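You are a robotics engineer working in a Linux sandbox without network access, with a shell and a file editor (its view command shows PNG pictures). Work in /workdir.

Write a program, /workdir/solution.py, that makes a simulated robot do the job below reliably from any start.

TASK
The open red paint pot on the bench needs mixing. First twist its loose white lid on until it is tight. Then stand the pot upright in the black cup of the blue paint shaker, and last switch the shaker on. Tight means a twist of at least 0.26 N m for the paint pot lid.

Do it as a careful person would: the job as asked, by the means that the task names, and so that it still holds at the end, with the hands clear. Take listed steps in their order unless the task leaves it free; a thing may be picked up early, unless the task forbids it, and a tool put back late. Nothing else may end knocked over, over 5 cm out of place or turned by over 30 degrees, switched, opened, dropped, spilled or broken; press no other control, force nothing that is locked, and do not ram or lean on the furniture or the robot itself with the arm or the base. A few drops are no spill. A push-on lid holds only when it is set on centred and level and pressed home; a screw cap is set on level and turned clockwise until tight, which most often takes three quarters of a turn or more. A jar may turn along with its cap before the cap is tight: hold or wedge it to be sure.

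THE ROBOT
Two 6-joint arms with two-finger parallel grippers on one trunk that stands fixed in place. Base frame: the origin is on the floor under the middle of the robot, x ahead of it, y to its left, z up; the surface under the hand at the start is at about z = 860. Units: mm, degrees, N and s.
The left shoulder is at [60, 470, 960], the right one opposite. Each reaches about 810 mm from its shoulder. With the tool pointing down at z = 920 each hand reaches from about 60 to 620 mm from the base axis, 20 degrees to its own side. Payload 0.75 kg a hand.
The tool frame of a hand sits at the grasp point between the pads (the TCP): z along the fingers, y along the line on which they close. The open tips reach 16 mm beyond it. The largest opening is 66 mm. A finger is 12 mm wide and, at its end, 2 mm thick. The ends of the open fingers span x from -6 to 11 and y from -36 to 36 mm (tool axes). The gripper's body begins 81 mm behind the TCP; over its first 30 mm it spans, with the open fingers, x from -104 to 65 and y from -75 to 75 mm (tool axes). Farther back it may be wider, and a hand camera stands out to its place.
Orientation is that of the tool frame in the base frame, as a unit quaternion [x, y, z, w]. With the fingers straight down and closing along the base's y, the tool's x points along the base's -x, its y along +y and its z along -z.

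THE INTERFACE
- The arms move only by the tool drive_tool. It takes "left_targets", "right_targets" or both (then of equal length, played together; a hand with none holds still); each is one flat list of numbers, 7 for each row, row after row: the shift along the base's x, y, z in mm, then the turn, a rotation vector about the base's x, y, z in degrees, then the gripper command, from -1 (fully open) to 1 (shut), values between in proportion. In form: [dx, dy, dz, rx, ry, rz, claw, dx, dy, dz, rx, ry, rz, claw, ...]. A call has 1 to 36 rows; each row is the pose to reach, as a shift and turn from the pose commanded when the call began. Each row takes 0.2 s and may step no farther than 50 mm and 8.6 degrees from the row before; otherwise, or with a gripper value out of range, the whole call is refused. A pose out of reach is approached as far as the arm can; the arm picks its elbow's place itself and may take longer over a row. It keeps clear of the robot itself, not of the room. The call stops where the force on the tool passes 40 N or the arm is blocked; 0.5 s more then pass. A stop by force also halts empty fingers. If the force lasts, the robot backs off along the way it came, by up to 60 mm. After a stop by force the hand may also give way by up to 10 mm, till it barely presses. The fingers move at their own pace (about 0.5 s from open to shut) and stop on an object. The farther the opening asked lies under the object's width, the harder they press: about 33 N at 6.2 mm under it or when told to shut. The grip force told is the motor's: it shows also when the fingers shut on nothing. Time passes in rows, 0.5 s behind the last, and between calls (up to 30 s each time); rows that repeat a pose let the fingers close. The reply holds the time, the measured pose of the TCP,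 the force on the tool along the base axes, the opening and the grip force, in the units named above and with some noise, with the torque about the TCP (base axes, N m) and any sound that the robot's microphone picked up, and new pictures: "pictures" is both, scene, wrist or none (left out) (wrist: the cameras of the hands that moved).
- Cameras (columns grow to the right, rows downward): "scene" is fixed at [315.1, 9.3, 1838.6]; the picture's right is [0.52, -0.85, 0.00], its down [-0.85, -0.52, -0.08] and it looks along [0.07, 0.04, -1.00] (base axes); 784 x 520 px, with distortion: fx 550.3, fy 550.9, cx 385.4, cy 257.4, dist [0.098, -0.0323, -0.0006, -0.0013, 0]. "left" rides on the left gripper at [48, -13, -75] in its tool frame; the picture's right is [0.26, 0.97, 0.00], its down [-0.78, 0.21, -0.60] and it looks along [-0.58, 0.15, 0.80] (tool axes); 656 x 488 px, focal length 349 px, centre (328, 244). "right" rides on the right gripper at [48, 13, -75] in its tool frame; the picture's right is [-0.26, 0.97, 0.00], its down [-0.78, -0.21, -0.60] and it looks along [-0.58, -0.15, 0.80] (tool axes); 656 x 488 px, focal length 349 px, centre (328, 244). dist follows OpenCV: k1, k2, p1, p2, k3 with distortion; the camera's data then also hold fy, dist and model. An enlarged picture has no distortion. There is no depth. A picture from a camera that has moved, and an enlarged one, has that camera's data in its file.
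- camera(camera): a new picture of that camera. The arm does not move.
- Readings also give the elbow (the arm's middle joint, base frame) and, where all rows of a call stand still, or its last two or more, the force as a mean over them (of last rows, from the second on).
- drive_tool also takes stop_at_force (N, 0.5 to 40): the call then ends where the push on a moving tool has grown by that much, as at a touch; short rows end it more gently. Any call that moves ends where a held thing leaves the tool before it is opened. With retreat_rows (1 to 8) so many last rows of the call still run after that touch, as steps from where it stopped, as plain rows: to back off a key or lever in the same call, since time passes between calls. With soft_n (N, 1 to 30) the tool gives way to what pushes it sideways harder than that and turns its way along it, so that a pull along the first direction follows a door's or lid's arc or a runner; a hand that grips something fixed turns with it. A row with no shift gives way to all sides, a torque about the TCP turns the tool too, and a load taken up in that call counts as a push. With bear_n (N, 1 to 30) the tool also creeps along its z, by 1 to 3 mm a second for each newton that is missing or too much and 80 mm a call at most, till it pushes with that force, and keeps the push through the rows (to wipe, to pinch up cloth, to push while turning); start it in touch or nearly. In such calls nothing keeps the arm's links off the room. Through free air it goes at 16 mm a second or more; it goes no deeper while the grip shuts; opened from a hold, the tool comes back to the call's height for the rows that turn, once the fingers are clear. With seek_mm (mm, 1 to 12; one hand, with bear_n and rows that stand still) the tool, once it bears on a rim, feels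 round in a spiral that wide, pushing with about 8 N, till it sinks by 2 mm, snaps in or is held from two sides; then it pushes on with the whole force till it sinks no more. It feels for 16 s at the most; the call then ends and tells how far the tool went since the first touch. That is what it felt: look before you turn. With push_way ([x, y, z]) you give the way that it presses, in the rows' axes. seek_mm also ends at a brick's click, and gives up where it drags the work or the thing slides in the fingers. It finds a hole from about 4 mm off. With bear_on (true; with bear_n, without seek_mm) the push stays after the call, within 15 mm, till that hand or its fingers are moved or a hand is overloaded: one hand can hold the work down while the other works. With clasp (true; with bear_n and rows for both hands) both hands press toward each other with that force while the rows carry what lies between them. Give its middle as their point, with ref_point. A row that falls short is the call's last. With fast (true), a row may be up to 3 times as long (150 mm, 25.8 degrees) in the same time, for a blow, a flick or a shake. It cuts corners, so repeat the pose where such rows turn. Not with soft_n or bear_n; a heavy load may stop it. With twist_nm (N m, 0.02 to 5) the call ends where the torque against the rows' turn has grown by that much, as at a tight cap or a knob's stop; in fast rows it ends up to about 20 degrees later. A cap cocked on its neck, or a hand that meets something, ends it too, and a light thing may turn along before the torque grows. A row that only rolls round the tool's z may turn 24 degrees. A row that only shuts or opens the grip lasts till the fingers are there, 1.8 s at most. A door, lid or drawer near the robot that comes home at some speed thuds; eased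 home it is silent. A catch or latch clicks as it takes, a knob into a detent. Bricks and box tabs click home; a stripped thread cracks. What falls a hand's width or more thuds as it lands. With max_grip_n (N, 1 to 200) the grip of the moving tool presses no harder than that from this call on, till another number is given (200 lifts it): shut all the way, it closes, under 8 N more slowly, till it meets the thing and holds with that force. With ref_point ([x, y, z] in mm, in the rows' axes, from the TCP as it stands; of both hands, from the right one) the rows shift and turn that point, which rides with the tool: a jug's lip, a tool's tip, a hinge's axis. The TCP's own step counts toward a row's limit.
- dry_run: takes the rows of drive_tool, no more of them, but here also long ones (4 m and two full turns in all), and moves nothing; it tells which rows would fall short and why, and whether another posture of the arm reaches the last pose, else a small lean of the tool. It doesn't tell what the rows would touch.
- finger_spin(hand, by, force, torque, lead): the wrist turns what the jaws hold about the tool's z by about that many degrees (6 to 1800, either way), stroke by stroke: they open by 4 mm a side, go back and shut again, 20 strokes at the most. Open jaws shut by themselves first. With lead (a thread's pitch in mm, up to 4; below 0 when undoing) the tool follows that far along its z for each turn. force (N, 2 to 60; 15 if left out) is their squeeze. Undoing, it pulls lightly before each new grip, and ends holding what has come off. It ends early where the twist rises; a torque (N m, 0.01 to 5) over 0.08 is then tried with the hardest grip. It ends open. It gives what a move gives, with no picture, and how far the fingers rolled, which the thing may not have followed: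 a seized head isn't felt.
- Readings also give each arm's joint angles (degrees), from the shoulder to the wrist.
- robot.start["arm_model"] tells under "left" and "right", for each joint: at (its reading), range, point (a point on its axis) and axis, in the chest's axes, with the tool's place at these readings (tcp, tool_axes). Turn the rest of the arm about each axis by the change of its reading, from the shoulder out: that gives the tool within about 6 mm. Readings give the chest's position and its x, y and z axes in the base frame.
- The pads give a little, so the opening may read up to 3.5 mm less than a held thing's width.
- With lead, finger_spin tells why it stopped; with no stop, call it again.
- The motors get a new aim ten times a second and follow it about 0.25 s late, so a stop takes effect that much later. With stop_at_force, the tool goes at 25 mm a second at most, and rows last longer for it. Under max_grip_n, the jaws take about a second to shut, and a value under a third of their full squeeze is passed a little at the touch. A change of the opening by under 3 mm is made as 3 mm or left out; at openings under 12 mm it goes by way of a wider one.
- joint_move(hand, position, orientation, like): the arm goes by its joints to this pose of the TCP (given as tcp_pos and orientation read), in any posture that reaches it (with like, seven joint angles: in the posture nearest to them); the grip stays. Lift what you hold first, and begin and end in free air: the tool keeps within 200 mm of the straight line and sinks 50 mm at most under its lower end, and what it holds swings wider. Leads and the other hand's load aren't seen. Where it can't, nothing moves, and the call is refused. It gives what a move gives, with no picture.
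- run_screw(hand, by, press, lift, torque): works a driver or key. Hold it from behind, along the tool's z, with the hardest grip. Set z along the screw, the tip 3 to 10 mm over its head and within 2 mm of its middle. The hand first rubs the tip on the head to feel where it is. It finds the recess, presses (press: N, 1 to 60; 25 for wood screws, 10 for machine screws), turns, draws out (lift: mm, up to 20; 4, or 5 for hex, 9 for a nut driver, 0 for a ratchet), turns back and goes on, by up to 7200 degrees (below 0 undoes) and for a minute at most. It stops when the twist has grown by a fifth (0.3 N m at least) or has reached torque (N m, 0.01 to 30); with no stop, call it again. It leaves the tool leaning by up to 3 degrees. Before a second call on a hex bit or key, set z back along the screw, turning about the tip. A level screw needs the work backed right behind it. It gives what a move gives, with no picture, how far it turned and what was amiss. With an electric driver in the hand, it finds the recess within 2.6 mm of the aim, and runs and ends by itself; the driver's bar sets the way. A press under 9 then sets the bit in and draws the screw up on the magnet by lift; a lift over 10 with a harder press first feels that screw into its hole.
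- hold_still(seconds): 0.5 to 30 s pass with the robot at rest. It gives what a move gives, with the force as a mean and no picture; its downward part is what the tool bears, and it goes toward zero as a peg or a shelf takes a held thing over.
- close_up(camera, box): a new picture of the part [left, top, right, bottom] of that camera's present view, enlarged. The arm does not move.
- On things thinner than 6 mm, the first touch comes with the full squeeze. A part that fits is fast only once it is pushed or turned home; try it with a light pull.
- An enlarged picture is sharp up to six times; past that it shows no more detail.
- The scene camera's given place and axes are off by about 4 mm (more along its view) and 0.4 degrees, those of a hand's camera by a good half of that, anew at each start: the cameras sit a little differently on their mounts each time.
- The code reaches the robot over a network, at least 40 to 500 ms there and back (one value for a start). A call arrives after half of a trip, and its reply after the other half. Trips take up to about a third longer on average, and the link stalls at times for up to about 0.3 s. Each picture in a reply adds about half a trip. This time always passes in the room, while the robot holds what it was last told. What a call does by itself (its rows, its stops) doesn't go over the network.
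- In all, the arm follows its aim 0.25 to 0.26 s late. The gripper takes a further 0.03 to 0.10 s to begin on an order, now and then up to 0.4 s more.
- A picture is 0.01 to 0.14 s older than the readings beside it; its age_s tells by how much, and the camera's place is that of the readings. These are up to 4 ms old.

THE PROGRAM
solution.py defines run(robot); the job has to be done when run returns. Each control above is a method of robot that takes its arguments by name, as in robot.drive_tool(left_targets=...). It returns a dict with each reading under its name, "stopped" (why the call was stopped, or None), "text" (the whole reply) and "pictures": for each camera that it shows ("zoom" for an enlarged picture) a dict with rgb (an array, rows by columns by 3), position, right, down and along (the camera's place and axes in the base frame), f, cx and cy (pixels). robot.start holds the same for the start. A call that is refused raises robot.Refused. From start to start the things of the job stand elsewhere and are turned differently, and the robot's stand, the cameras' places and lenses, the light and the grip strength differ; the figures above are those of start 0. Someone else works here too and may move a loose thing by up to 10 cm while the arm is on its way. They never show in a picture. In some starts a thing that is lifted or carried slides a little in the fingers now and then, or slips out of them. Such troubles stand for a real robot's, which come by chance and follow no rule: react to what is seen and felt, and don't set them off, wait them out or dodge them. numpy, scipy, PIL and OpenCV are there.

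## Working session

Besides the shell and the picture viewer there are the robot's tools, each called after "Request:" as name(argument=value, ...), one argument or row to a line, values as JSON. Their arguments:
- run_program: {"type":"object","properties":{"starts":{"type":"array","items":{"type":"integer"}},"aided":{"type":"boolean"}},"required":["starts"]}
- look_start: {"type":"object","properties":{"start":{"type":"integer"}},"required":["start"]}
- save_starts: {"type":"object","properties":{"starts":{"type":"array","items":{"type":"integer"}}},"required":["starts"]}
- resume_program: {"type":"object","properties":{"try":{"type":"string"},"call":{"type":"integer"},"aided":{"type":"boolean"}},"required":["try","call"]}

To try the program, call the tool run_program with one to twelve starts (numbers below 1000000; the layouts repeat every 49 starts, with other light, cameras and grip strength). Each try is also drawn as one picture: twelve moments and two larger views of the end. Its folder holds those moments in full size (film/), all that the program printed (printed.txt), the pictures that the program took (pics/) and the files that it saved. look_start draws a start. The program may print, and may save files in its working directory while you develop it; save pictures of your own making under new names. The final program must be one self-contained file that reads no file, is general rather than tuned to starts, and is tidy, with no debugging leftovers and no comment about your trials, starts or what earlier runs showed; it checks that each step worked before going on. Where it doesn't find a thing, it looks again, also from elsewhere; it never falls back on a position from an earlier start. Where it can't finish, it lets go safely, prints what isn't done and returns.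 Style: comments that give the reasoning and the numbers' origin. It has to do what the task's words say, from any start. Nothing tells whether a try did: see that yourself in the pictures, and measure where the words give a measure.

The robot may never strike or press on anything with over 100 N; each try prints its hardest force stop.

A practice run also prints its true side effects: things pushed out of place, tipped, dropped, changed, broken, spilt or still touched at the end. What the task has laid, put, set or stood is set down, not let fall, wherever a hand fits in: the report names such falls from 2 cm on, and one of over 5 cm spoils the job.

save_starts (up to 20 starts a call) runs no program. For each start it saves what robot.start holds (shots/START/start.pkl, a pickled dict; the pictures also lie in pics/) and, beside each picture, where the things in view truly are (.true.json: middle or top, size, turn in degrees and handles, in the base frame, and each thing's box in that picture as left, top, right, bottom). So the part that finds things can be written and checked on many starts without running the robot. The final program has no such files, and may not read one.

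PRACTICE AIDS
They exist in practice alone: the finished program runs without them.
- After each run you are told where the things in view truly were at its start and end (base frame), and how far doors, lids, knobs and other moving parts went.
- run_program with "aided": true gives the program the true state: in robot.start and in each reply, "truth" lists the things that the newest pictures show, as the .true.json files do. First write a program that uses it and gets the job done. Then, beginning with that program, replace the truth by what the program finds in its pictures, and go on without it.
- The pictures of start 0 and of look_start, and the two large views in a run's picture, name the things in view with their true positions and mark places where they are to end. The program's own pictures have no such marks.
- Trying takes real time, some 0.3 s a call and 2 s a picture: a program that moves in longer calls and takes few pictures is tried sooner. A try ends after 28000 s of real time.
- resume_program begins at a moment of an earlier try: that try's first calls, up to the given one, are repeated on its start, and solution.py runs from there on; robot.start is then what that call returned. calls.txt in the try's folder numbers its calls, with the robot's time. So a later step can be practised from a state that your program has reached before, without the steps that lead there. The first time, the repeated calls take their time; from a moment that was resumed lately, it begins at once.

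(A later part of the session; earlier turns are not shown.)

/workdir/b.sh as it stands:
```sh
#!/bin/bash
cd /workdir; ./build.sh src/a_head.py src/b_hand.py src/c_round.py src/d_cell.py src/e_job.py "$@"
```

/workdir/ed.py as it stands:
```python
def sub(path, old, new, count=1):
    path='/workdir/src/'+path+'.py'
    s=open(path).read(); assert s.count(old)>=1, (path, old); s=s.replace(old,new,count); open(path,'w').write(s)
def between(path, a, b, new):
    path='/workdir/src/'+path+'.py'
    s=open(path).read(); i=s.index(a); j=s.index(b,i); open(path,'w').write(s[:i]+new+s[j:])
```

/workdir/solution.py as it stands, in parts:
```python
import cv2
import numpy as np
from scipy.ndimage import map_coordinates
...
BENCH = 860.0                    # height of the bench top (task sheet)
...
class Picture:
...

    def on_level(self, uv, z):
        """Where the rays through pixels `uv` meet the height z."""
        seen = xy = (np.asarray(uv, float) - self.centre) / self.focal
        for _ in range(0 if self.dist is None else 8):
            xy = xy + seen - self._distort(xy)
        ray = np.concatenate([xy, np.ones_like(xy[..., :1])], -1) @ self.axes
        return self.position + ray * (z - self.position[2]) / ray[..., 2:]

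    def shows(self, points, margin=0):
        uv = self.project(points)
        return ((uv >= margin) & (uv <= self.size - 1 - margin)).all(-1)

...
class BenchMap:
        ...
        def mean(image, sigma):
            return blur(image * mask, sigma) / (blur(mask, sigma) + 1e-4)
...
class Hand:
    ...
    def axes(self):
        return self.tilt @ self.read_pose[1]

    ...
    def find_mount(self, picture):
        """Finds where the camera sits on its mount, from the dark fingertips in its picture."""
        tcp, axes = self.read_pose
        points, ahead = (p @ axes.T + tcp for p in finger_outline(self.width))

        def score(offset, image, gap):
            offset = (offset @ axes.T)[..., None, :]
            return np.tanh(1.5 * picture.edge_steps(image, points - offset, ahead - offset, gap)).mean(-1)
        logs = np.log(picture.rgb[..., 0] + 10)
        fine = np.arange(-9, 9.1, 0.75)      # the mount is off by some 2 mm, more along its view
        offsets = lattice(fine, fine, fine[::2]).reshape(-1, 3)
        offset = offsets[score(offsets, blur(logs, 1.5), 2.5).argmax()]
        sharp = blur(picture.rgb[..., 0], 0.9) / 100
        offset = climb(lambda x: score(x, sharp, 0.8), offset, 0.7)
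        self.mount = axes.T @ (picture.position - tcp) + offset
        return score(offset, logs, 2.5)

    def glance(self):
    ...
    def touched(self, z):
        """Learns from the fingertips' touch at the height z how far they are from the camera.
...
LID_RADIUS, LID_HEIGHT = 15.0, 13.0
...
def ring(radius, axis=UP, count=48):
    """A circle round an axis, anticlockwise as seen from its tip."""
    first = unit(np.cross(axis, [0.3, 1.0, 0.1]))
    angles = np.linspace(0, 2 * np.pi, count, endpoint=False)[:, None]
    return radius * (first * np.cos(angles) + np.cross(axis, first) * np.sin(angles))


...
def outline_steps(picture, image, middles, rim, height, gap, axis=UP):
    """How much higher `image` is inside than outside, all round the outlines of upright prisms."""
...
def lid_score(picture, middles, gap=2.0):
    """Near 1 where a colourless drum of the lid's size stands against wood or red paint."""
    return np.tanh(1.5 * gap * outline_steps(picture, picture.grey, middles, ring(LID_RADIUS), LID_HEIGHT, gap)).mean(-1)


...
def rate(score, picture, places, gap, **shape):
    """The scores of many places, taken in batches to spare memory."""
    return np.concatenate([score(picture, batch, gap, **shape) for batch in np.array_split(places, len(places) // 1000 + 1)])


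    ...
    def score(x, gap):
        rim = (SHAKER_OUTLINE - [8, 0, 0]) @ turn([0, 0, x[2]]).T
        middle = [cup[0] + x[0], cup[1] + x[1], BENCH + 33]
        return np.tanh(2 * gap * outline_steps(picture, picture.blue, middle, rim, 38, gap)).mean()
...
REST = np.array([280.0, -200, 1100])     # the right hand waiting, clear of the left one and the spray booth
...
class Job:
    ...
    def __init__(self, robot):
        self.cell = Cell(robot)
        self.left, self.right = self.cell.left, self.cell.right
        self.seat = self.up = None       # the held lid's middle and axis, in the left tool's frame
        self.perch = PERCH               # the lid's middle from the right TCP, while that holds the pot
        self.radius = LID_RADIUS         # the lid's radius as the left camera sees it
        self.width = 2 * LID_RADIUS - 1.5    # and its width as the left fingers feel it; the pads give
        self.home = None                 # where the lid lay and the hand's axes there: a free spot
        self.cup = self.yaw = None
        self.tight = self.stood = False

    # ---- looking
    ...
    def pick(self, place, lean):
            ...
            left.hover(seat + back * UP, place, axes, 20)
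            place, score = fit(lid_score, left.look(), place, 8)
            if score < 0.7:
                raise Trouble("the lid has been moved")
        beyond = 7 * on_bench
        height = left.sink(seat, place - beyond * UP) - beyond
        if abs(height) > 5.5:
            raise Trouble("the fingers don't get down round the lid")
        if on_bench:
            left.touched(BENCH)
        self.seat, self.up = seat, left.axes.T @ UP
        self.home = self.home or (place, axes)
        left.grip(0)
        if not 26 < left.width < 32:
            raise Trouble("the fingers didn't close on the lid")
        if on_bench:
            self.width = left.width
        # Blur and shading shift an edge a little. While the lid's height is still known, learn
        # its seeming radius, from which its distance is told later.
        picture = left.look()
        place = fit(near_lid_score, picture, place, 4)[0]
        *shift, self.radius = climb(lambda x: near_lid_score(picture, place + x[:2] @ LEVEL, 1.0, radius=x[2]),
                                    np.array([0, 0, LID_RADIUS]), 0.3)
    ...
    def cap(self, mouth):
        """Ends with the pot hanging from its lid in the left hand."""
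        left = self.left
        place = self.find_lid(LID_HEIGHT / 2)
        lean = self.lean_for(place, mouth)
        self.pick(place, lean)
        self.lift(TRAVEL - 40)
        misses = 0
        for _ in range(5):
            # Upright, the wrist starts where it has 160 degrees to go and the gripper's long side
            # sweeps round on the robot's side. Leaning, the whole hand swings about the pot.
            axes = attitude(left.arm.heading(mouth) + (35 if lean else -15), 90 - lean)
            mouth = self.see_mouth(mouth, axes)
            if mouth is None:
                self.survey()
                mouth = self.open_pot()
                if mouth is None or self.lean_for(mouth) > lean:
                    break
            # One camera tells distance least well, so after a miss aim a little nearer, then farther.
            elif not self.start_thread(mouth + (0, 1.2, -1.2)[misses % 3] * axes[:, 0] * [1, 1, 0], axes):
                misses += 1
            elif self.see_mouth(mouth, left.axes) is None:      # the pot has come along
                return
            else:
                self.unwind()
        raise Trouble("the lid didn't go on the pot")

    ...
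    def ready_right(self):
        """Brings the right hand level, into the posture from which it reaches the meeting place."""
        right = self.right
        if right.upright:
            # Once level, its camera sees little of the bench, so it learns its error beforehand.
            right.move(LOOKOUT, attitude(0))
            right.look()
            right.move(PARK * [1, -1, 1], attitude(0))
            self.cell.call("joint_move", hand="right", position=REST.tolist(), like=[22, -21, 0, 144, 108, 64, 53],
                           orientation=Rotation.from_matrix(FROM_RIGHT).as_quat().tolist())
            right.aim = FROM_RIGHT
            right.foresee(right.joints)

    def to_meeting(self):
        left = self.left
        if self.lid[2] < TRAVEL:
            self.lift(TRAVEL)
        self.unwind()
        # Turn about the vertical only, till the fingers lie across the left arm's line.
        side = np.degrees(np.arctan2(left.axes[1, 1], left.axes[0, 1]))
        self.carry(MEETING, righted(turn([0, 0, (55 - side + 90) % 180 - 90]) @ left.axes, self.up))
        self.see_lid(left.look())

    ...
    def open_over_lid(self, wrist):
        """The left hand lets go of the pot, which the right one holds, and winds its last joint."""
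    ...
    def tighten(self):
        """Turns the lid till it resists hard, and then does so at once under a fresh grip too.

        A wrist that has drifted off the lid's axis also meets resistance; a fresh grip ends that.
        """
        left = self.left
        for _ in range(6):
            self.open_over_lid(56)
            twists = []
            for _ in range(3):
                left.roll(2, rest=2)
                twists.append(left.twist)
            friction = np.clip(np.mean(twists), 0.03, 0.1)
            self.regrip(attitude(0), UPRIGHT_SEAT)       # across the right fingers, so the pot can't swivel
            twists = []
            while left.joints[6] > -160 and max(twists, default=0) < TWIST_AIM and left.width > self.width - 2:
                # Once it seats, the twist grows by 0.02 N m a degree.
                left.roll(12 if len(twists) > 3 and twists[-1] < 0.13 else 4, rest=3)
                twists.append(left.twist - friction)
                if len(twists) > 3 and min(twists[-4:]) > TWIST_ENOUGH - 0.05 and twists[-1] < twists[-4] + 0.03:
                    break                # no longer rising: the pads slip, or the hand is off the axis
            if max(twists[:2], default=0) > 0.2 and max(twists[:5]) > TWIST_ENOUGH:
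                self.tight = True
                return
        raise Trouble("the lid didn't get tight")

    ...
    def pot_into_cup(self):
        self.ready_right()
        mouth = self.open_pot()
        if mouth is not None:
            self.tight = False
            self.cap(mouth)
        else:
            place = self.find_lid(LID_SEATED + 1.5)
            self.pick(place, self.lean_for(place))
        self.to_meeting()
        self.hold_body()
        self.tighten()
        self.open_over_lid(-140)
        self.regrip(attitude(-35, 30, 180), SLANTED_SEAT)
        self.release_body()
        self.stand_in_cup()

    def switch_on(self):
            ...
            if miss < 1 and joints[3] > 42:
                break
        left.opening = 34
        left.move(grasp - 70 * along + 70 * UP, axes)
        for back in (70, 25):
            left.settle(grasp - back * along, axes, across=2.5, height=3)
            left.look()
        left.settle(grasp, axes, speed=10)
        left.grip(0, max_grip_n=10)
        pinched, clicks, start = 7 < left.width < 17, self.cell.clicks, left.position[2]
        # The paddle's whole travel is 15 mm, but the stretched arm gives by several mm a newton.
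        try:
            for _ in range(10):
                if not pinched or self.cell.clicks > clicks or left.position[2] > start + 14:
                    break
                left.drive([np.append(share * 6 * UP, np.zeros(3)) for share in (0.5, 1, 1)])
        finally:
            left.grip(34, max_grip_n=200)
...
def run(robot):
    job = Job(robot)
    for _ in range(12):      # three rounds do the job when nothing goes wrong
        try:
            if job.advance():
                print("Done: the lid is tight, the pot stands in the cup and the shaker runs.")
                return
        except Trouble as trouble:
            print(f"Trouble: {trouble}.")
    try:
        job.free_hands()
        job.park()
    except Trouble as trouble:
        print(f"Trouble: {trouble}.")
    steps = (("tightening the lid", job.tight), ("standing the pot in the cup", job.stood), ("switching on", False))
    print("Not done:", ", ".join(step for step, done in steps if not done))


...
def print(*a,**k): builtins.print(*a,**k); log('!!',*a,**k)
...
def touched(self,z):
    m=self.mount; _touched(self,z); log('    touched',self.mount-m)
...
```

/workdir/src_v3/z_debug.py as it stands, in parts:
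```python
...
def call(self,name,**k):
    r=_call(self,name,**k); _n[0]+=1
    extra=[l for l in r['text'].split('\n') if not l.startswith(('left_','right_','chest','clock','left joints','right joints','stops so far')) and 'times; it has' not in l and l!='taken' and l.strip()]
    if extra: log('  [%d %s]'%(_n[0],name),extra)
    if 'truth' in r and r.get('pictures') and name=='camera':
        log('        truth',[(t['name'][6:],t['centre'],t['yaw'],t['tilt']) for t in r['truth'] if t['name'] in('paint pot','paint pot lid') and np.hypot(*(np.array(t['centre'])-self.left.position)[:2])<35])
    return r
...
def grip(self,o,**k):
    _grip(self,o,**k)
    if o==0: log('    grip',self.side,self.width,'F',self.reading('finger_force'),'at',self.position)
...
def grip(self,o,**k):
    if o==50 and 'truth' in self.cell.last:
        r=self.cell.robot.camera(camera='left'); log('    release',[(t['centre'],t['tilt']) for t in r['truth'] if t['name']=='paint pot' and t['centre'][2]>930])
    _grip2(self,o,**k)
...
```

```bash
cd /workdir && cat rep.py | head -40; python3 rep.py 039_start34 038_start38 037_start13 039_start45 038_start30 039_start43 042_start114 042_start113 | grep -v "SURVEY0\|Done" | cut -c1-420
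```

```text
import sys,re,glob
for d in sorted(sum((glob.glob(f'/workdir/runs/{a}*') for a in sys.argv[1:]),[])):
    L=open(d+'/trace.txt').read().split('\n'); print('==',d.split('/')[-1])
    out=[]; rel=[]
    for l in L:
        if 'truth [' in l:
            t=eval(l[l.index('truth [')+6:]); pots=[x for x in t if x[0]=='pot']; lids=[x for x in t if x[0]=='pot lid']
            if pots and lids:
                p,q=max(pots,key=lambda x:x[1][2]),max(lids,key=lambda x:x[1][2]); r=((p[2]-q[2])%360,q[1][2]-p[1][2],p[3])
                if r[1]<45 and (not rel or abs(r[0]-rel[-1][0])>2 or r[2]>4): rel.append(r); out.append('{%d dz%d t%d}'%r)
        m=re.findall(r'\(-?\d+ (-?0\.\d\d)\)',l) if l.startswith('(') else []
        if m: out.append('T['+' '.join(x.replace('0.','.') for x in m)+']')
        m=re.search(r'> (\w+) (\d+)',l)
        if m and m[1] not in('tighten','release_body','find_lid'): out.append('\n '*(m[1] in('pick','to_meeting','stand_in_cup'))+m[1].upper()[:6]+m[2])
        m=re.search(r'sink left (\S+) n=(\d+)',l)
        if m: out.append('sink%s/%s'%(m[1],m[2]))
        m=re.search(r'grip (\w)\w+ (\S+) F',l)
        if m: out.append('g%s%s'%(m[1],m[2]))
        m=re.search(r'touched \[(.*)\]',l)
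        if m: out.append('touch'+m[1].split()[-1])
        m=re.search(r'look \d+ (\w)\w+ (.*?) at',l)
        if m and ('STALE' in m[2] or m[2].count('(')>1): out.append('look'+m[1]+m[2].replace(' ','_'))
        m=re.search(r'fit (\w*?)_?score.* (\S+)$',l)
        if m and float(m[2])<(0.35 if m[1]=='cup' else 0.7): out.append('%s=%s'%(m[1] or 'near',m[2]))
        m=re.search(r'fit (cup|foot)_score.* d (\[.*\])',l)
        if m and out and any('STAND' in o for o in out[-6:]): out.append(m[1][0]+'d'+','.join(m[2][1:-1].split()[:2]))
        m=re.search(r'settle n=(\d+)',l)
        if m and int(m[1])>6: out.append('settle'+m[1])
        if '!!' in l: out.append('\n '+l[l.index('!!'):][:110])
        m=re.search(r"\[\d+ \w+\] (.*)",l)
        if m: out.append(m[1][:70])
    print(' '.join(out))
== 037_start13
 PICK15 sink8.6/11 touch-1.6 gl28.2 START_35 {271 dz36 t0} sink4.9/12 {58 dz23 t2} lookl(0.05_5.0)_STALE mouth=0.09 
 TO_MEE58 HOLD_B62 lookr(0.79_2.7)_STALE gr29.4 T[.00 .03 .04] REGRIP77 sink0.5/11 gl28.8 T[.11 .13 .06 .11 .07 .12 .06 .09 .09 .08 .17 .20 .30 .31 .38 .06 .00 .01] REGRIP116 {166 dz21 t2} sink0.2/11 gl28.8 T[.38] REGRIP138 sink-3.3/10 gl28.8 
 STAND_157 cd-0.9,-0.3 cd-0.1,0. fd-0.4,-0.8 sink-1.4/11 SURVEY176 cd-0.,0.1 SWITCH195 gl12.5 ['heard: click'] SURVEY212 
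== 038_start30
 PICK15 lookl(0.42_0.9)_STALE sink8.8/15 touch-1.5 gl28.3 START_41 {324 dz38 t0} sink5.8/14 {108 dz23 t1} lookl(0.55_2.7)_STALE mouth=0.22 
 TO_MEE65 HOLD_B69 net=0.69 gr29.2 T[.01 .01 .04] REGRIP82 sink-0.8/8 gl28.8 T[.10 .12 .07 .07 .05 .10 .16 .09 .12 .11 .10 .33 .34 .25 .28 .27 .33 .35 .14 .16 -.00 .02 .01] REGRIP124 {219 dz21 t3} sink0.5/11 gl28.5 T[.31 .29 .36 .32] REGRIP150 {223 dz21 t3} sink-0.7/6 gl28.8 
 STAND_166 cd-0.3,-0.7 {222 dz21 t5} cd-0.4,0.7 fd-0.6,-1.7 sink0.2/8 SURVEY181 SWITCH200 settle8 gl11.7 ['heard: click'] SURVEY220 
== 038_start38
 PICK15 sink6.2/13 touch0.8 gl28.6 START_40 {201 dz35 t0} sink5.7/24 {289 dz23 t1} mouth=0.23 
 TO_MEE73 HOLD_B77 gr28.6 T[.05 .07 .06] REGRIP92 sink0.5/9 gl28.4 T[.06 .06 .06 .09 .08 .12 .13 .09 .10 .05 .06 .03 .05 .05 .07 .17 .28 .25 .24 .24 .15 .11 .04 .03 .06] REGRIP137 {94 dz21 t1} sink-1.5/12 gl28.8 T[.30 .35 .34 .37 .32] REGRIP165 {98 dz21 t2} sink-0.4/8 gl28.6 
 STAND_183 cd-0.5,0.2 cd1.4,1.1 fd-0.5,-0.4 sink-1.9/22 SURVEY214 cd-0.,0.2 SWITCH233 gl11.5 ['heard: click'] SURVEY253 
== 039_start34
 PICK15 sink6.2/13 touch0.8 gl28.1 lookl(0.11_3.8)_STALE START_39 {140 dz39 t0} sink6.5/15 {289 dz22 t0} lookl(0.48_4.8)_STALE mouth=0.3 
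 TO_MEE62 HOLD_B66 gr29.4 T[.01 .05 .04] REGRIP82 sink-1.7/7 gl28.6 T[.06 .11 .03 .11 .11 .09 .11 .09 .08 .15 .26 .28 .25 .26 .12 .35 .36 .03 .10 .02] REGRIP119 {36 dz21 t3} sink-0.8/11 gl28.9 T[.43] REGRIP141 sink-1.7/9 gl28.9 
 STAND_158 cd-0.6,-0.7 cd1.2,-0.8 fd-0.1,-1.1 sink-0.3/15 SURVEY183 cd0.,0.1 SWITCH202 gl11.7 ['heard: click'] SURVEY217 
== 039_start43
 PICK15 sink7.7/13 touch-0.6 gl28.5 START_39 {50 dz34 t0} sink5.8/21 {197 dz22 t1} mouth=0.3 
 TO_MEE69 HOLD_B73 gr28.8 T[.02 .02 -.01] REGRIP87 sink-0.1/9 gl28.5 T[.03 .04 .10 .05 .06 .11 .16 .14 .15 .13 .19 .30 .36 .04 .02 .04] REGRIP120 {302 dz21 t3} sink0.6/7 gl28.5 T[.29 .32 .37] REGRIP140 {306 dz21 t2} sink-2.6/11 gl29.1 
 STAND_159 cd-0.8,1. cup=0.34 cd2.4,1.9 fd-0.1,-0.7 sink-2.9/17 SURVEY186 SWITCH205 gl11.7 ['heard: click'] SURVEY219 
== 039_start45
 PICK15 sink7.7/14 touch-0.6 gl28.7 START_38 {52 dz37 t0} sink4.7/20 {199 dz23 t1} lookl(0.22_5.1)_STALE mouth=0.31 
 TO_MEE66 HOLD_B70 gr28.7 T[.04 .08 .02] REGRIP84 sink0.2/12 gl28.6 T[.10 .04 .10 .08 .06 .07 .10 .12 .12 .10 .13 .40 .08 .08 .08] REGRIP123 {307 dz21 t2} sink-1.9/11 gl28.7 T[.35 .35 .42] REGRIP146 {311 dz21 t2} sink-3.6/11 gl29.2 
 STAND_166 cd-1.1,-0.2 cd0.4,-0. fd-1.2,-1.1 sink-1.1/17 SURVEY193 cd-0.1,0.1 SWITCH212 gl11.8 ['heard: click'] SURVEY230 
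== 042_start113
 PICK15 sink6.5/14 touch0.7 gl28.6 START_40 sink4.8/16 mouth=0.26 
 TO_MEE66 HOLD_B70 gr28.4 T[.03 .02 .02] REGRIP84 sink0.2/12 gl28.6 T[.04 .02 .14 .06 .08 .08 .09 .03 .06 .02 .14 .30 .36 .07 .05 -.03] REGRIP122 sink-0.8/13 gl28.6 T[.31 .40] REGRIP147 sink-0.1/7 gl28.4 
 STAND_163 cd-1.3,0.5 cd0.6,-1.4 fd-0.4,-1.3 sink-0.5/13 SURVEY184 cd-0.1,0.1 SWITCH203 gl12.4 ['heard: click'] SURVEY221 
== 042_start114
 PICK15 sink6.8/13 touch0.1 gl28.6 START_40 sink4.8/22 lookl(0.36_5.1)_STALE mouth=0.15 
 TO_MEE71 HOLD_B75 gr28.6 T[.03 .03 -.01] REGRIP91 sink0.6/9 gl28.3 T[.09 .06 .10 .11 .09 .09 .07 .07 .08 .10 .22 .25 .32 .34 .35 .41 .01 -.01 -.00] REGRIP129 sink-0.9/10 gl28.8 T[.40] REGRIP151 sink0.6/9 gl28.8 
 STAND_169 cd-1.2,0.3 cd0.5,-0.2 fd0.,-0.1 sink-1.3/17 SURVEY194 cd-0.3,0. SWITCH213 gl11.8 ['heard: click'] SURVEY236 
```

```bash
cd /workdir && python3 - <<'E'
from ed import *
sub('e_job','''        if on_bench:
            left.touched(BENCH)
''','''        if on_bench and lean < 20:       # a camera that looks flatter would magnify the touch's error
            left.touched(BENCH)
''')
sub('e_job','''        misses = 0
        for _ in range(5):''','''        for _ in range(5):''')
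sub('e_job','[misses % 3]','[self.misses % 3]')
sub('e_job','                misses += 1\n','                self.misses += 1\n')
sub('e_job','''        self.tight = self.stood = False
''','''        self.misses = 0                  # how often the lid has stopped on the pot's rim
        self.tight = self.stood = False
''')
sub('e_job','''            print(f"Trouble: {trouble}.")
    try:
''','''            print(f"Trouble: {trouble}.")
        if job.misses >= 10:      # the lid doesn't fit as it lies, and more tries would put the open pot at risk
            break
    try:
''')
sub('c_round','''    return np.tanh(1.5 * gap * outline_steps(picture, picture.grey, middles, ring(LID_RADIUS), LID_HEIGHT, gap)).mean(-1)
''','''    steps = outline_steps(picture, picture.grey, middles, ring(LID_RADIUS), LID_HEIGHT, gap)
    return np.tanh(1.5 * gap * steps).mean(-1)
''')
sub('c_round','''    return np.concatenate([score(picture, batch, gap, **shape) for batch in np.array_split(places, len(places) // 1000 + 1)])
''','''    batches = np.array_split(places, len(places) // 1000 + 1)
    return np.concatenate([score(picture, batch, gap, **shape) for batch in batches])
''')
sub('a_head','import cv2\n','''"""Screws the lid onto the red paint pot, stands the pot in the shaker's cup and switches the shaker on.

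The left hand sets the lid on the pot and gives it a first turn, so that the pot hangs from it.
In the air the right hand holds the pot while the left one twists the lid tight. The left hand
then stands the pot in the cup and lifts the shaker's paddle to RUN.

The lid fits within 1.4 mm, but the arms' readings are off by far more. So every hand camera
picture is laid over the bench's wood grain, as the fixed camera sees it, to learn where the hand
truly is. Each round of `run` looks at the bench afresh and does what is still wanting.
Units: mm, degrees, N and N m, in the base frame unless another is named.
"""

import cv2
''')
E
./b.sh; awk 'length>120{print FILENAME": "FNR": "length}' solution.py; python3 - <<'E'
import ast,re,collections
src=open('/workdir/solution.py').read()
t=ast.parse(src)
names=[]
for n in ast.walk(t):
    if isinstance(n,(ast.FunctionDef,ast.ClassDef)): names.append(n.name)
for n in t.body:
    if isinstance(n,ast.Assign):
        for x in ast.walk(n.targets[0]):
            if isinstance(x,ast.Name): names.append(x.id)
names+=re.findall(r'self\.(\w+)\s*=',src)
for n in sorted(set(names)):
    c=len(re.findall(r'\b'+n+r'\b',src))
    if c<2: print('unused',n)
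print(len(src.split('\n')))
E
```

```text
unused on_level
1261
```

```bash
cd /workdir && python3 - <<'E'
from ed import *
between('a_head',"    def on_level(self","    def shows(self","")
sub('b_hand','''        self.mount = axes.T @ (picture.position - tcp) + offset
        return score(offset, logs, 2.5)
''','''        self.mount = axes.T @ (picture.position - tcp) + offset
''')
sub('e_job','''            self.cell.call("joint_move", hand="right"''','''            # By the arm's model, this is the posture that gets from REST to the pot within its joints' ranges.
            self.cell.call("joint_move", hand="right"''')
sub('e_job','''        # Turn about the vertical only, till the fingers lie across the left arm's line.
''','''        # Turn about the vertical only, till the fingers close along 55 degrees, across the left arm's line.
''')
sub('e_job','''            self.open_over_lid(56)
            twists = []
            for _ in range(3):''','''            self.open_over_lid(56)       # from this reading the wrist has 210 degrees to go
            twists = []
            for _ in range(3):           # open fingers feel only the wrist's own friction''')
sub('e_job','''            if max(twists[:2], default=0) > 0.2 and''','''            # A tight lid resists within the first two steps, which only wind up the soft wrist.
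            if max(twists[:2], default=0) > 0.2 and''')
sub('e_job','''        self.open_over_lid(-140)
''','''        # An upright hand doesn't reach the cup, so take the lid again at a slant, with the camera on top.
        self.open_over_lid(-140)
''')
sub('e_job','''        left.grip(0, max_grip_n=10)
''','''        left.grip(0, max_grip_n=10)      # lightly, so that the 12 mm paddle can turn between the pads
''')
sub('e_job','''        if not 26 < left.width < 32:
''','''        if not 26 < left.width < 32:     # the pads give, so 30 mm may read up to 3.5 mm less (task sheet)
''')
E
./b.sh; awk 'length>120{print FILENAME": "FNR": "length}' solution.py; grep -n -i "start [0-9]\|trial\|debug\|earlier\|pickle\|open(" solution.py; sed -n '/^def run/,$p' solution.py; ./b.sh src/z_debug.py
```

```text
def run(robot):
    job = Job(robot)
    for _ in range(12):      # three rounds do the job when nothing goes wrong
        try:
            if job.advance():
                print("Done: the lid is tight, the pot stands in the cup and the shaker runs.")
                return
        except Trouble as trouble:
            print(f"Trouble: {trouble}.")
        if job.misses >= 10:      # the lid doesn't fit as it lies, and more tries would put the open pot at risk
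            break
    try:
        job.free_hands()
        job.park()
    except Trouble as trouble:
        print(f"Trouble: {trouble}.")
    steps = (("tightening the lid", job.tight), ("standing the pot in the cup", job.stood), ("switching on", False))
    print("Not done:", ", ".join(step for step, done in steps if not done))
```

Request:
run_program(
  starts=[124,125,126,127,128,129,130,131,132,133,134,172],
)

```text
start 124: the program ran to its end; ended at 345 s after 234 calls; force stops 0; side effects: none; picture: runs/048_start124/film.png
truly, at the start (base frame, mm): paint pot middle [328.0, 106.0, 882.0], turned 19.0 degrees; paint shaker cup seat top [608.0, -20.0, 930.0], turned -90.0 degrees; paint shaker mode switch middle [530.0, -48.0, 887.0], turned to -0.0 degrees (shut 0.0, open 40.0); paint pot lid middle [365.0, -96.0, 903.0], turned -60.0 degrees; unpainted owl figure middle [380.0, 250.0, 894.0], turned -90.0 degrees; paint pot middle [365.0, -96.0, 882.0], turned -60.0 degrees; paint pot lid middle [430.0, -6.0, 903.0], turned -85.0 degrees; unpainted cat figure middle [350.0, -170.0, 892.0], turned -80.0 degrees; paint pot lid middle [450.0, 150.0, 866.0], turned 180.0 degrees; paint pot middle [430.0, -6.0, 882.0], turned -85.0 degrees; ultrasonic cleaner start key middle [546.0, 145.0, 902.0], slid to -0.0 (shut 0.0, open 3.0); plinth middle [370.0, 400.0, 871.0], turned -90.0 degrees; bench drill feed lever middle [551.0, 414.0, 1182.0], turned to -0.0 degrees (shut 0.0, open 60.0); paint shaker cup middle [608.0, -20.0, 933.0], slid to -0.0 (shut 0.0, open 4.0); bench drill power switch middle [535.0, 470.0, 1094.0], turned to -0.0 degrees (shut 0.0, open 40.0); paint shaker middle [600.0, -20.0, 890.0], turned -90.0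 degrees
truly, at the end (base frame, mm): paint pot middle [607.0, -23.0, 952.0], turned -170.0 degrees; paint shaker cup seat top [608.0, -19.0, 930.0], turned -91.0 degrees; paint shaker mode switch middle [529.0, -46.0, 899.0], turned to 39.9 degrees (shut 0.0, open 40.0); unpainted cat figure middle [350.0, -170.0, 892.0], turned -80.0 degrees; paint pot lid middle [365.0, -96.0, 903.0], turned -60.0 degrees; paint pot middle [365.0, -96.0, 882.0], turned -60.0 degrees; bench drill power switch middle [535.0, 470.0, 1094.0], turned to -0.0 degrees (shut 0.0, open 40.0); bench drill feed lever middle [551.0, 414.0, 1182.0], turned to -0.0 degrees (shut 0.0, open 60.0); paint pot lid middle [430.0, -6.0, 903.0], turned -85.0 degrees; plinth middle [370.0, 480.0, 871.0], turned -90.0 degrees; paint pot middle [430.0, -6.0, 882.0], turned -85.0 degrees; plinth middle [370.0, 400.0, 871.0], turned -90.0 degrees; bench drill quill middle [580.0, 470.0, 1027.0], slid to 0.0 (shut 0.0, open 56.0); filament spool middle [380.0, 635.0, 883.0], turned -40.0 degrees; bench drill chuck middle [580.0, 470.0, 992.0], turned to -0.0 degrees (shut 0.0, open 360.0); unpainted owl figure middle [380.0, 250.0, 894.0], turned -90.0 degrees
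truly, parts that move: paint shaker mode switch turns from 0 (shut) to 40 (open) degrees: -0 at the start, -0 to 40 on the way, 39.9 at the end; ultrasonic cleaner start key slides from 0 (shut) to 3 (open) mm: -0 at the start, -0 to -0 on the way, -0 at the end; bench drill feed lever turns from 0 (shut) to 60 (open) degrees: -0 at the start, -0 to -0 on the way, -0 at the end; paint shaker cup slides from 0 (shut) to 4 (open) mm: -0 at the start, -0 to 0.1 on the way, 0 at the end; bench drill power switch turns from 0 (shut) to 40 (open) degrees: -0 at the start, -0 to -0 on the way, -0 at the end; spray booth fan switch turns from 0 (shut) to 40 (open) degrees: -0 at the start, -0 to -0 on the way, -0 at the end; bench drill quill slides from 0 (shut) to 56 (open) mm: 0 at the start, 0 to 0 on the way, 0 at the end; bench drill chuck turns from 0 (shut) to 360 (open) degrees: -0 at the start, -0 to -0 on the way, -0 at the end
Done: the lid is tight, the pot stands in the cup and the shaker runs.

start 125: the program ran to its end; ended at 348 s after 237 calls; force stops 0; side effects: none; picture: runs/048_start125/film.png
truly, at the start (base frame, mm): paint pot middle [377.0, 245.0, 882.0], turned -16.0 degrees; paint shaker cup seat top [658.0, 30.0, 930.0], turned -90.0 degrees; paint shaker mode switch middle [580.0, 2.0, 887.0], turned to -0.0 degrees (shut 0.0, open 40.0); unpainted owl figure middle [430.0, 300.0, 894.0], turned -90.0 degrees; paint pot lid middle [480.0, 123.0, 903.0], turned -85.0 degrees; paint pot lid middle [415.0, 33.0, 903.0], turned -60.0 degrees; paint pot middle [480.0, 123.0, 882.0], turned -85.0 degrees; paint pot middle [415.0, 33.0, 882.0], turned -60.0 degrees; sponge middle [400.0, -580.0, 876.0]; spray booth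 fan switch middle [485.0, -495.0, 896.0], turned to -0.0 degrees (shut 0.0, open 40.0); paint pot lid middle [500.0, 200.0, 866.0], turned 180.0 degrees; ultrasonic cleaner start key middle [596.0, 195.0, 902.0], slid to -0.0 (shut 0.0, open 3.0); plinth middle [420.0, 450.0, 871.0], turned -90.0 degrees; unpainted cat figure middle [400.0, -120.0, 892.0], turned -80.0 degrees; plinth middle [420.0, 530.0, 871.0], turned -90.0 degrees; sanding block middle [590.0, -630.0, 874.0], turned -10.0 degrees
truly, at the end (base frame, mm): paint pot middle [656.0, 36.0, 952.0], turned 153.0 degrees; paint shaker cup seat top [657.0, 34.0, 930.0], turned -91.0 degrees; paint shaker mode switch middle [578.0, 4.0, 899.0], turned to 39.9 degrees (shut 0.0, open 40.0); unpainted cat figure middle [400.0, -120.0, 892.0], turned -80.0 degrees; paint pot lid middle [415.0, 33.0, 903.0], turned -60.0 degrees; bench drill power switch middle [585.0, 520.0, 1094.0], turned to -0.0 degrees (shut 0.0, open 40.0); bench drill feed lever middle [601.0, 464.0, 1182.0], turned to -0.0 degrees (shut 0.0, open 60.0); paint pot middle [415.0, 33.0, 882.0], turned -60.0 degrees; plinth middle [420.0, 450.0, 871.0], turned -90.0 degrees; plinth middle [420.0, 530.0, 871.0], turned -90.0 degrees; unpainted owl figure middle [430.0, 300.0, 894.0], turned -90.0 degrees; filament spool middle [430.0, 685.0, 883.0], turned -40.0 degrees; spray booth fan switch middle [485.0, -495.0, 896.0], turned to -0.0 degrees (shut 0.0, open 40.0); bench drill quill middle [630.0, 520.0, 1027.0], slid to 0.0 (shut 0.0, open 56.0); bench drill chuck middle [630.0, 520.0, 992.0], turned to -0.0 degrees (shut 0.0, open 360.0); paint pot lid middle [480.0, 123.0, 903.0], turned -85.0 degrees
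truly, parts that move: paint shaker mode switch turns from 0 (shut) to 40 (open) degrees: -0 at the start, -0 to 40 on the way, 39.9 at the end; spray booth fan switch turns from 0 (shut) to 40 (open) degrees: -0 at the start, -0 to -0 on the way, -0 at the end; ultrasonic cleaner start key slides from 0 (shut) to 3 (open) mm: -0 at the start, -0 to -0 on the way, -0 at the end; paint shaker cup slides from 0 (shut) to 4 (open) mm: -0 at the start, -0 to 0.1 on the way, 0.1 at the end; spray booth turntable turns from 0 (shut) to 360 (open) degrees: 0 at the start, 0 to 0 on the way, 0 at the end; paint shaker shaft slides from -3 (shut) to 3 (open) mm: 0 at the start, 0 to 2.8 on the way, 1.1 at the end; bench drill quill slides from 0 (shut) to 56 (open) mm: 0 at the start, 0 to 0 on the way, 0 at the end; bench drill chuck turns from 0 (shut) to 360 (open) degrees: -0 at the start, -0 to -0 on the way, -0 at the end
Done: the lid is tight, the pot stands in the cup and the shaker runs.

start 126: the program ran to its end; ended at 397 s after 231 calls; force stops 0; side effects: none; picture: runs/048_start126/film.png
truly, at the start (base frame, mm): paint pot middle [395.0, 243.0, 882.0], turned -176.0 degrees; paint shaker cup seat top [658.0, 30.0, 930.0], turned -90.0 degrees; paint shaker mode switch middle [580.0, 2.0, 887.0], turned to -0.0 degrees (shut 0.0, open 40.0); unpainted owl figure middle [430.0, 300.0, 894.0], turned -90.0 degrees; plinth middle [420.0, 450.0, 871.0], turned -90.0 degrees; paint pot lid middle [480.0, 130.0, 903.0], turned -85.0 degrees; paint pot lid middle [500.0, 200.0, 866.0], turned 180.0 degrees; paint pot middle [480.0, 130.0, 882.0], turned -85.0 degrees; sponge middle [400.0, -580.0, 876.0]; spray booth fan switch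 middle [485.0, -495.0, 896.0], turned to -0.0 degrees (shut 0.0, open 40.0); ultrasonic cleaner start key middle [596.0, 195.0, 902.0], slid to -0.0 (shut 0.0, open 3.0); plinth middle [420.0, 530.0, 871.0], turned -90.0 degrees; paint pot lid middle [415.0, 40.0, 903.0], turned -60.0 degrees; bench drill quill middle [630.0, 520.0, 1027.0], slid to 0.0 (shut 0.0, open 56.0); paint pot middle [415.0, 40.0, 882.0], turned -60.0 degrees; bench drill chuck middle [630.0, 520.0, 992.0], turned to -0.0 degrees (shut 0.0, open 360.0)
truly, at the end (base frame, mm): paint pot middle [655.0, 36.0, 952.0], turned -34.0 degrees; paint shaker cup seat top [658.0, 33.0, 930.0], turned -91.0 degrees; paint shaker mode switch middle [579.0, 3.0, 899.0], turned to 39.9 degrees (shut 0.0, open 40.0); unpainted cat figure middle [400.0, -120.0, 892.0], turned -80.0 degrees; bench drill power switch middle [585.0, 520.0, 1094.0], turned to -0.0 degrees (shut 0.0, open 40.0); bench drill feed lever middle [601.0, 464.0, 1182.0], turned to -0.0 degrees (shut 0.0, open 60.0); paint pot lid middle [415.0, 40.0, 903.0], turned -60.0 degrees; plinth middle [420.0, 450.0, 871.0], turned -90.0 degrees; plinth middle [420.0, 530.0, 871.0], turned -90.0 degrees; paint pot middle [415.0, 40.0, 882.0], turned -60.0 degrees; unpainted owl figure middle [430.0, 300.0, 894.0], turned -90.0 degrees; bench drill quill middle [630.0, 520.0, 1027.0], slid to 0.0 (shut 0.0, open 56.0); filament spool middle [430.0, 685.0, 883.0], turned -40.0 degrees; spray booth fan switch middle [485.0, -495.0, 896.0], turned to -0.0 degrees (shut 0.0, open 40.0); bench drill chuck middle [630.0, 520.0, 992.0], turned to -0.0 degrees (shut 0.0, open 360.0); paint pot lid middle [480.0, 130.0, 903.0], turned -85.0 degrees
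truly, parts that move: paint shaker mode switch turns from 0 (shut) to 40 (open) degrees: -0 at the start, -0 to 39.9 on the way, 39.9 at the end; spray booth fan switch turns from 0 (shut) to 40 (open) degrees: -0 at the start, -0 to -0 on the way, -0 at the end; ultrasonic cleaner start key slides from 0 (shut) to 3 (open) mm: -0 at the start, -0 to -0 on the way, -0 at the end; bench drill quill slides from 0 (shut) to 56 (open) mm: 0 at the start, 0 to 0 on the way, 0 at the end; bench drill chuck turns from 0 (shut) to 360 (open) degrees: -0 at the start, -0 to -0 on the way, -0 at the end; bench drill bit slides from 0 (shut) to 14 (open) mm: -0 at the start, -0 to -0 on the way, -0 at the end; paint shaker cup slides from 0 (shut) to 4 (open) mm: -0 at the start, -0 to 0.8 on the way, 0.1 at the end; spray booth turntable turns from 0 (shut) to 360 (open) degrees: 0 at the start, 0 to 0 on the way, 0 at the end
Done: the lid is tight, the pot stands in the cup and the shaker runs.

start 127: the program ran to its end; ended at 441 s after 249 calls; force stops 0; side effects: none; picture: runs/048_start127/film.png
truly, at the start (base frame, mm): paint pot middle [307.0, 258.0, 882.0], turned 96.0 degrees; paint shaker cup seat top [608.0, 80.0, 930.0], turned -90.0 degrees; paint shaker mode switch middle [530.0, 52.0, 887.0], turned to -0.0 degrees (shut 0.0, open 40.0); unpainted owl figure middle [380.0, 350.0, 894.0], turned -90.0 degrees; sponge middle [350.0, -530.0, 876.0]; spray booth fan switch middle [435.0, -445.0, 896.0], turned to -0.0 degrees (shut 0.0, open 40.0); paint pot lid middle [393.0, 130.0, 903.0], turned -85.0 degrees; paint pot lid middle [450.0, 250.0, 866.0], turned 180.0 degrees; bench drill feed lever middle [551.0, 514.0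, 1182.0], turned to -0.0 degrees (shut 0.0, open 60.0); paint pot middle [393.0, 130.0, 882.0], turned -85.0 degrees; plinth middle [370.0, 500.0, 871.0], turned -90.0 degrees; ultrasonic cleaner start key middle [546.0, 245.0, 902.0], slid to -0.0 (shut 0.0, open 3.0); paint pot lid middle [328.0, 40.0, 903.0], turned -60.0 degrees; paint pot middle [328.0, 40.0, 882.0], turned -60.0 degrees; sanding block middle [540.0, -580.0, 874.0], turned -10.0 degrees; diorama base middle [400.0, -720.0, 866.0], turned -90.0 degrees
truly, at the end (base frame, mm): paint pot middle [607.0, 85.0, 952.0], turned -98.0 degrees; paint shaker cup seat top [607.0, 84.0, 930.0], turned -91.0 degrees; paint shaker mode switch middle [528.0, 54.0, 899.0], turned to 39.9 degrees (shut 0.0, open 40.0); unpainted cat figure middle [350.0, -70.0, 892.0], turned -80.0 degrees; bench drill feed lever middle [551.0, 514.0, 1182.0], turned to -0.0 degrees (shut 0.0, open 60.0); bench drill power switch middle [535.0, 570.0, 1094.0], turned to -0.0 degrees (shut 0.0, open 40.0); paint pot lid middle [328.0, 40.0, 903.0], turned -60.0 degrees; unpainted owl figure middle [380.0, 350.0, 894.0], turned -90.0 degrees; plinth middle [370.0, 500.0, 871.0], turned -90.0 degrees; paint pot middle [328.0, 40.0, 882.0], turned -60.0 degrees; plinth middle [370.0, 580.0, 871.0], turned -90.0 degrees; spray booth fan switch middle [435.0, -445.0, 896.0], turned to -0.0 degrees (shut 0.0, open 40.0); bench drill quill middle [580.0, 570.0, 1027.0], slid to 0.0 (shut 0.0, open 56.0); bench drill chuck middle [580.0, 570.0, 992.0], turned to -0.0 degrees (shut 0.0, open 360.0); paint pot lid middle [393.0, 130.0, 903.0], turned -85.0 degrees; filament spool middle [380.0, 735.0, 883.0], turned -40.0 degrees
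truly, parts that move: paint shaker mode switch turns from 0 (shut) to 40 (open) degrees: -0 at the start, -0 to 40 on the way, 39.9 at the end; spray booth fan switch turns from 0 (shut) to 40 (open) degrees: -0 at the start, -0 to -0 on the way, -0 at the end; bench drill feed lever turns from 0 (shut) to 60 (open) degrees: -0 at the start, -0 to -0 on the way, -0 at the end; ultrasonic cleaner start key slides from 0 (shut) to 3 (open) mm: -0 at the start, -0 to -0 on the way, -0 at the end; bench drill quill slides from 0 (shut) to 56 (open) mm: 0 at the start, 0 to 0 on the way, 0 at the end; bench drill chuck turns from 0 (shut) to 360 (open) degrees: -0 at the start, -0 to -0 on the way, -0 at the end; bench drill bit slides from 0 (shut) to 14 (open) mm: -0 at the start, -0 to -0 on the way, -0 at the end; paint shaker cup slides from 0 (shut) to 4 (open) mm: -0 at the start, -0 to 0.1 on the way, -0 at the end
Done: the lid is tight, the pot stands in the cup and the shaker runs.

start 128: the program ran to its end; ended at 356 s after 240 calls; force stops 0; side effects: none; picture: runs/048_start128/film.png
truly, at the start (base frame, mm): paint pot middle [379.0, 185.0, 882.0], turned -169.0 degrees; paint shaker cup seat top [608.0, 30.0, 930.0], turned -90.0 degrees; paint shaker mode switch middle [530.0, 2.0, 887.0], turned to -0.0 degrees (shut 0.0, open 40.0); unpainted owl figure middle [380.0, 300.0, 894.0], turned -90.0 degrees; paint pot lid middle [430.0, 140.0, 903.0], turned -85.0 degrees; spray booth fan switch middle [435.0, -495.0, 896.0], turned to -0.0 degrees (shut 0.0, open 40.0); paint pot lid middle [365.0, 50.0, 903.0], turned -60.0 degrees; sponge middle [350.0, -580.0, 876.0]; paint pot middle [430.0, 140.0, 882.0], turned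 -85.0 degrees; paint pot middle [365.0, 50.0, 882.0], turned -60.0 degrees; paint pot lid middle [450.0, 200.0, 866.0], turned 180.0 degrees; ultrasonic cleaner start key middle [546.0, 195.0, 902.0], slid to -0.0 (shut 0.0, open 3.0); bench drill feed lever middle [551.0, 464.0, 1182.0], turned to -0.0 degrees (shut 0.0, open 60.0); plinth middle [370.0, 450.0, 871.0], turned -90.0 degrees; bench drill power switch middle [535.0, 520.0, 1094.0], turned to -0.0 degrees (shut 0.0, open 40.0); sanding block middle [540.0, -630.0, 874.0], turned -10.0 degrees
truly, at the end (base frame, mm): paint pot middle [607.0, 36.0, 952.0], turned 9.0 degrees; paint shaker cup seat top [608.0, 33.0, 930.0], turned -91.0 degrees; paint shaker mode switch middle [529.0, 4.0, 899.0], turned to 39.9 degrees (shut 0.0, open 40.0); unpainted cat figure middle [350.0, -120.0, 892.0], turned -80.0 degrees; bench drill power switch middle [535.0, 520.0, 1094.0], turned to -0.0 degrees (shut 0.0, open 40.0); bench drill feed lever middle [551.0, 464.0, 1182.0], turned to -0.0 degrees (shut 0.0, open 60.0); plinth middle [370.0, 450.0, 871.0], turned -90.0 degrees; plinth middle [370.0, 530.0, 871.0], turned -90.0 degrees; paint pot lid middle [365.0, 50.0, 903.0], turned -60.0 degrees; unpainted owl figure middle [380.0, 300.0, 894.0], turned -90.0 degrees; paint pot middle [365.0, 50.0, 882.0], turned -60.0 degrees; bench drill quill middle [580.0, 520.0, 1027.0], slid to 0.0 (shut 0.0, open 56.0); bench drill chuck middle [580.0, 520.0, 992.0], turned to -0.0 degrees (shut 0.0, open 360.0); filament spool middle [380.0, 685.0, 883.0], turned -40.0 degrees; bench drill middle [620.0, 520.0, 1010.0], turned -90.0 degrees; paint pot lid middle [607.0, 36.0, 973.0], turned 150.0 degrees
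truly, parts that move: paint shaker mode switch turns from 0 (shut) to 40 (open) degrees: -0 at the start, -0 to 40 on the way, 39.9 at the end; spray booth fan switch turns from 0 (shut) to 40 (open) degrees: -0 at the start, -0 to -0 on the way, -0 at the end; ultrasonic cleaner start key slides from 0 (shut) to 3 (open) mm: -0 at the start, -0 to -0 on the way, -0 at the end; bench drill feed lever turns from 0 (shut) to 60 (open) degrees: -0 at the start, -0 to -0 on the way, -0 at the end; bench drill power switch turns from 0 (shut) to 40 (open) degrees: -0 at the start, -0 to -0 on the way, -0 at the end; paint shaker cup slides from 0 (shut) to 4 (open) mm: -0 at the start, -0 to 0.1 on the way, 0 at the end; bench drill quill slides from 0 (shut) to 56 (open) mm: 0 at the start, 0 to 0 on the way, 0 at the end; bench drill chuck turns from 0 (shut) to 360 (open) degrees: -0 at the start, -0 to -0 on the way, -0 at the end
Done: the lid is tight, the pot stands in the cup and the shaker runs.

start 129: the program ran to its end; ended at 364 s after 244 calls; force stops 0; side effects: none; picture: runs/048_start129/film.png
truly, at the start (base frame, mm): paint pot middle [549.0, 180.0, 882.0], turned 70.0 degrees; paint shaker cup seat top [658.0, 30.0, 930.0], turned -90.0 degrees; paint shaker mode switch middle [580.0, 2.0, 887.0], turned to -0.0 degrees (shut 0.0, open 40.0); unpainted cat figure middle [400.0, -120.0, 892.0], turned -80.0 degrees; unpainted owl figure middle [430.0, 300.0, 894.0], turned -90.0 degrees; paint pot lid middle [464.0, -10.0, 903.0], turned -60.0 degrees; paint pot middle [464.0, -10.0, 882.0], turned -60.0 degrees; paint pot lid middle [500.0, 200.0, 866.0], turned 180.0 degrees; paint pot lid middle [529.0, 80.0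, 903.0], turned -85.0 degrees; paint pot middle [529.0, 80.0, 882.0], turned -85.0 degrees; ultrasonic cleaner start key middle [596.0, 195.0, 902.0], slid to -0.0 (shut 0.0, open 3.0); plinth middle [420.0, 450.0, 871.0], turned -90.0 degrees; paint shaker cup middle [658.0, 30.0, 933.0], slid to -0.0 (shut 0.0, open 4.0); paint shaker middle [650.0, 30.0, 890.0], turned -90.0 degrees; plinth middle [420.0, 530.0, 871.0], turned -90.0 degrees; cleaner tank middle [715.0, 250.0, 955.0], turned 180.0 degrees
truly, at the end (base frame, mm): paint pot middle [658.0, 27.0, 952.0], turned 103.0 degrees; paint shaker cup seat top [657.0, 31.0, 930.0], turned -91.0 degrees; paint shaker mode switch middle [579.0, 3.0, 899.0], turned to 39.9 degrees (shut 0.0, open 40.0); unpainted cat figure middle [400.0, -120.0, 892.0], turned -80.0 degrees; paint pot lid middle [464.0, -10.0, 903.0], turned -60.0 degrees; paint pot middle [464.0, -10.0, 882.0], turned -60.0 degrees; bench drill power switch middle [585.0, 520.0, 1094.0], turned to -0.0 degrees (shut 0.0, open 40.0); bench drill feed lever middle [602.0, 464.0, 1182.0], turned to -0.0 degrees (shut 0.0, open 60.0); plinth middle [420.0, 450.0, 871.0], turned -90.0 degrees; plinth middle [420.0, 530.0, 871.0], turned -90.0 degrees; unpainted owl figure middle [430.0, 300.0, 894.0], turned -90.0 degrees; filament spool middle [430.0, 685.0, 883.0], turned -40.0 degrees; bench drill quill middle [630.0, 520.0, 1027.0], slid to 0.0 (shut 0.0, open 56.0); spray booth fan switch middle [484.0, -495.0, 896.0], turned to -0.0 degrees (shut 0.0, open 40.0); paint pot lid middle [529.0, 80.0, 903.0], turned -85.0 degrees; bench drill chuck middle [630.0, 520.0, 992.0], turned to -0.0 degrees (shut 0.0, open 360.0)
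truly, parts that move: paint shaker mode switch turns from 0 (shut) to 40 (open) degrees: -0 at the start, -0 to 40 on the way, 39.9 at the end; ultrasonic cleaner start key slides from 0 (shut) to 3 (open) mm: -0 at the start, -0 to -0 on the way, -0 at the end; paint shaker cup slides from 0 (shut) to 4 (open) mm: -0 at the start, -0 to 0.1 on the way, -0 at the end; spray booth fan switch turns from 0 (shut) to 40 (open) degrees: -0 at the start, -0 to -0 on the way, -0 at the end; spray booth turntable turns from 0 (shut) to 360 (open) degrees: 0 at the start, 0 to 0 on the way, 0 at the end; paint shaker shaft slides from -3 (shut) to 3 (open) mm: 0 at the start, -3 to 3 on the way, -0.4 at the end; bench drill quill slides from 0 (shut) to 56 (open) mm: 0 at the start, 0 to 0 on the way, 0 at the end; bench drill chuck turns from 0 (shut) to 360 (open) degrees: -0 at the start, -0 to -0 on the way, -0 at the end
Done: the lid is tight, the pot stands in the cup and the shaker runs.

start 130: the program ran to its end; ended at 352 s after 239 calls; force stops 1, the hardest at 40 N; side effects: none; picture: runs/048_start130/film.png
truly, at the start (base frame, mm): paint pot middle [334.0, 68.0, 882.0], turned -12.0 degrees; paint shaker cup seat top [608.0, 30.0, 930.0], turned -90.0 degrees; paint shaker mode switch middle [530.0, 2.0, 887.0], turned to -0.0 degrees (shut 0.0, open 40.0); unpainted cat figure middle [350.0, -120.0, 892.0], turned -80.0 degrees; paint pot lid middle [365.0, -176.0, 903.0], turned -60.0 degrees; paint pot lid middle [430.0, -86.0, 903.0], turned -85.0 degrees; paint pot middle [365.0, -176.0, 882.0], turned -60.0 degrees; paint pot middle [430.0, -86.0, 882.0], turned -85.0 degrees; unpainted owl figure middle [380.0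, 300.0, 894.0], turned -90.0 degrees; paint pot lid middle [450.0, 200.0, 866.0], turned 180.0 degrees; ultrasonic cleaner start key middle [546.0, 195.0, 902.0], slid to -0.0 (shut 0.0, open 3.0); paint shaker cup middle [608.0, 30.0, 933.0], slid to -0.0 (shut 0.0, open 4.0); paint shaker middle [600.0, 30.0, 890.0], turned -90.0 degrees; plinth middle [370.0, 450.0, 871.0], turned -90.0 degrees; spray booth turntable middle [560.0, -311.0, 880.0], turned to 0.0 degrees (shut 0.0, open 360.0)
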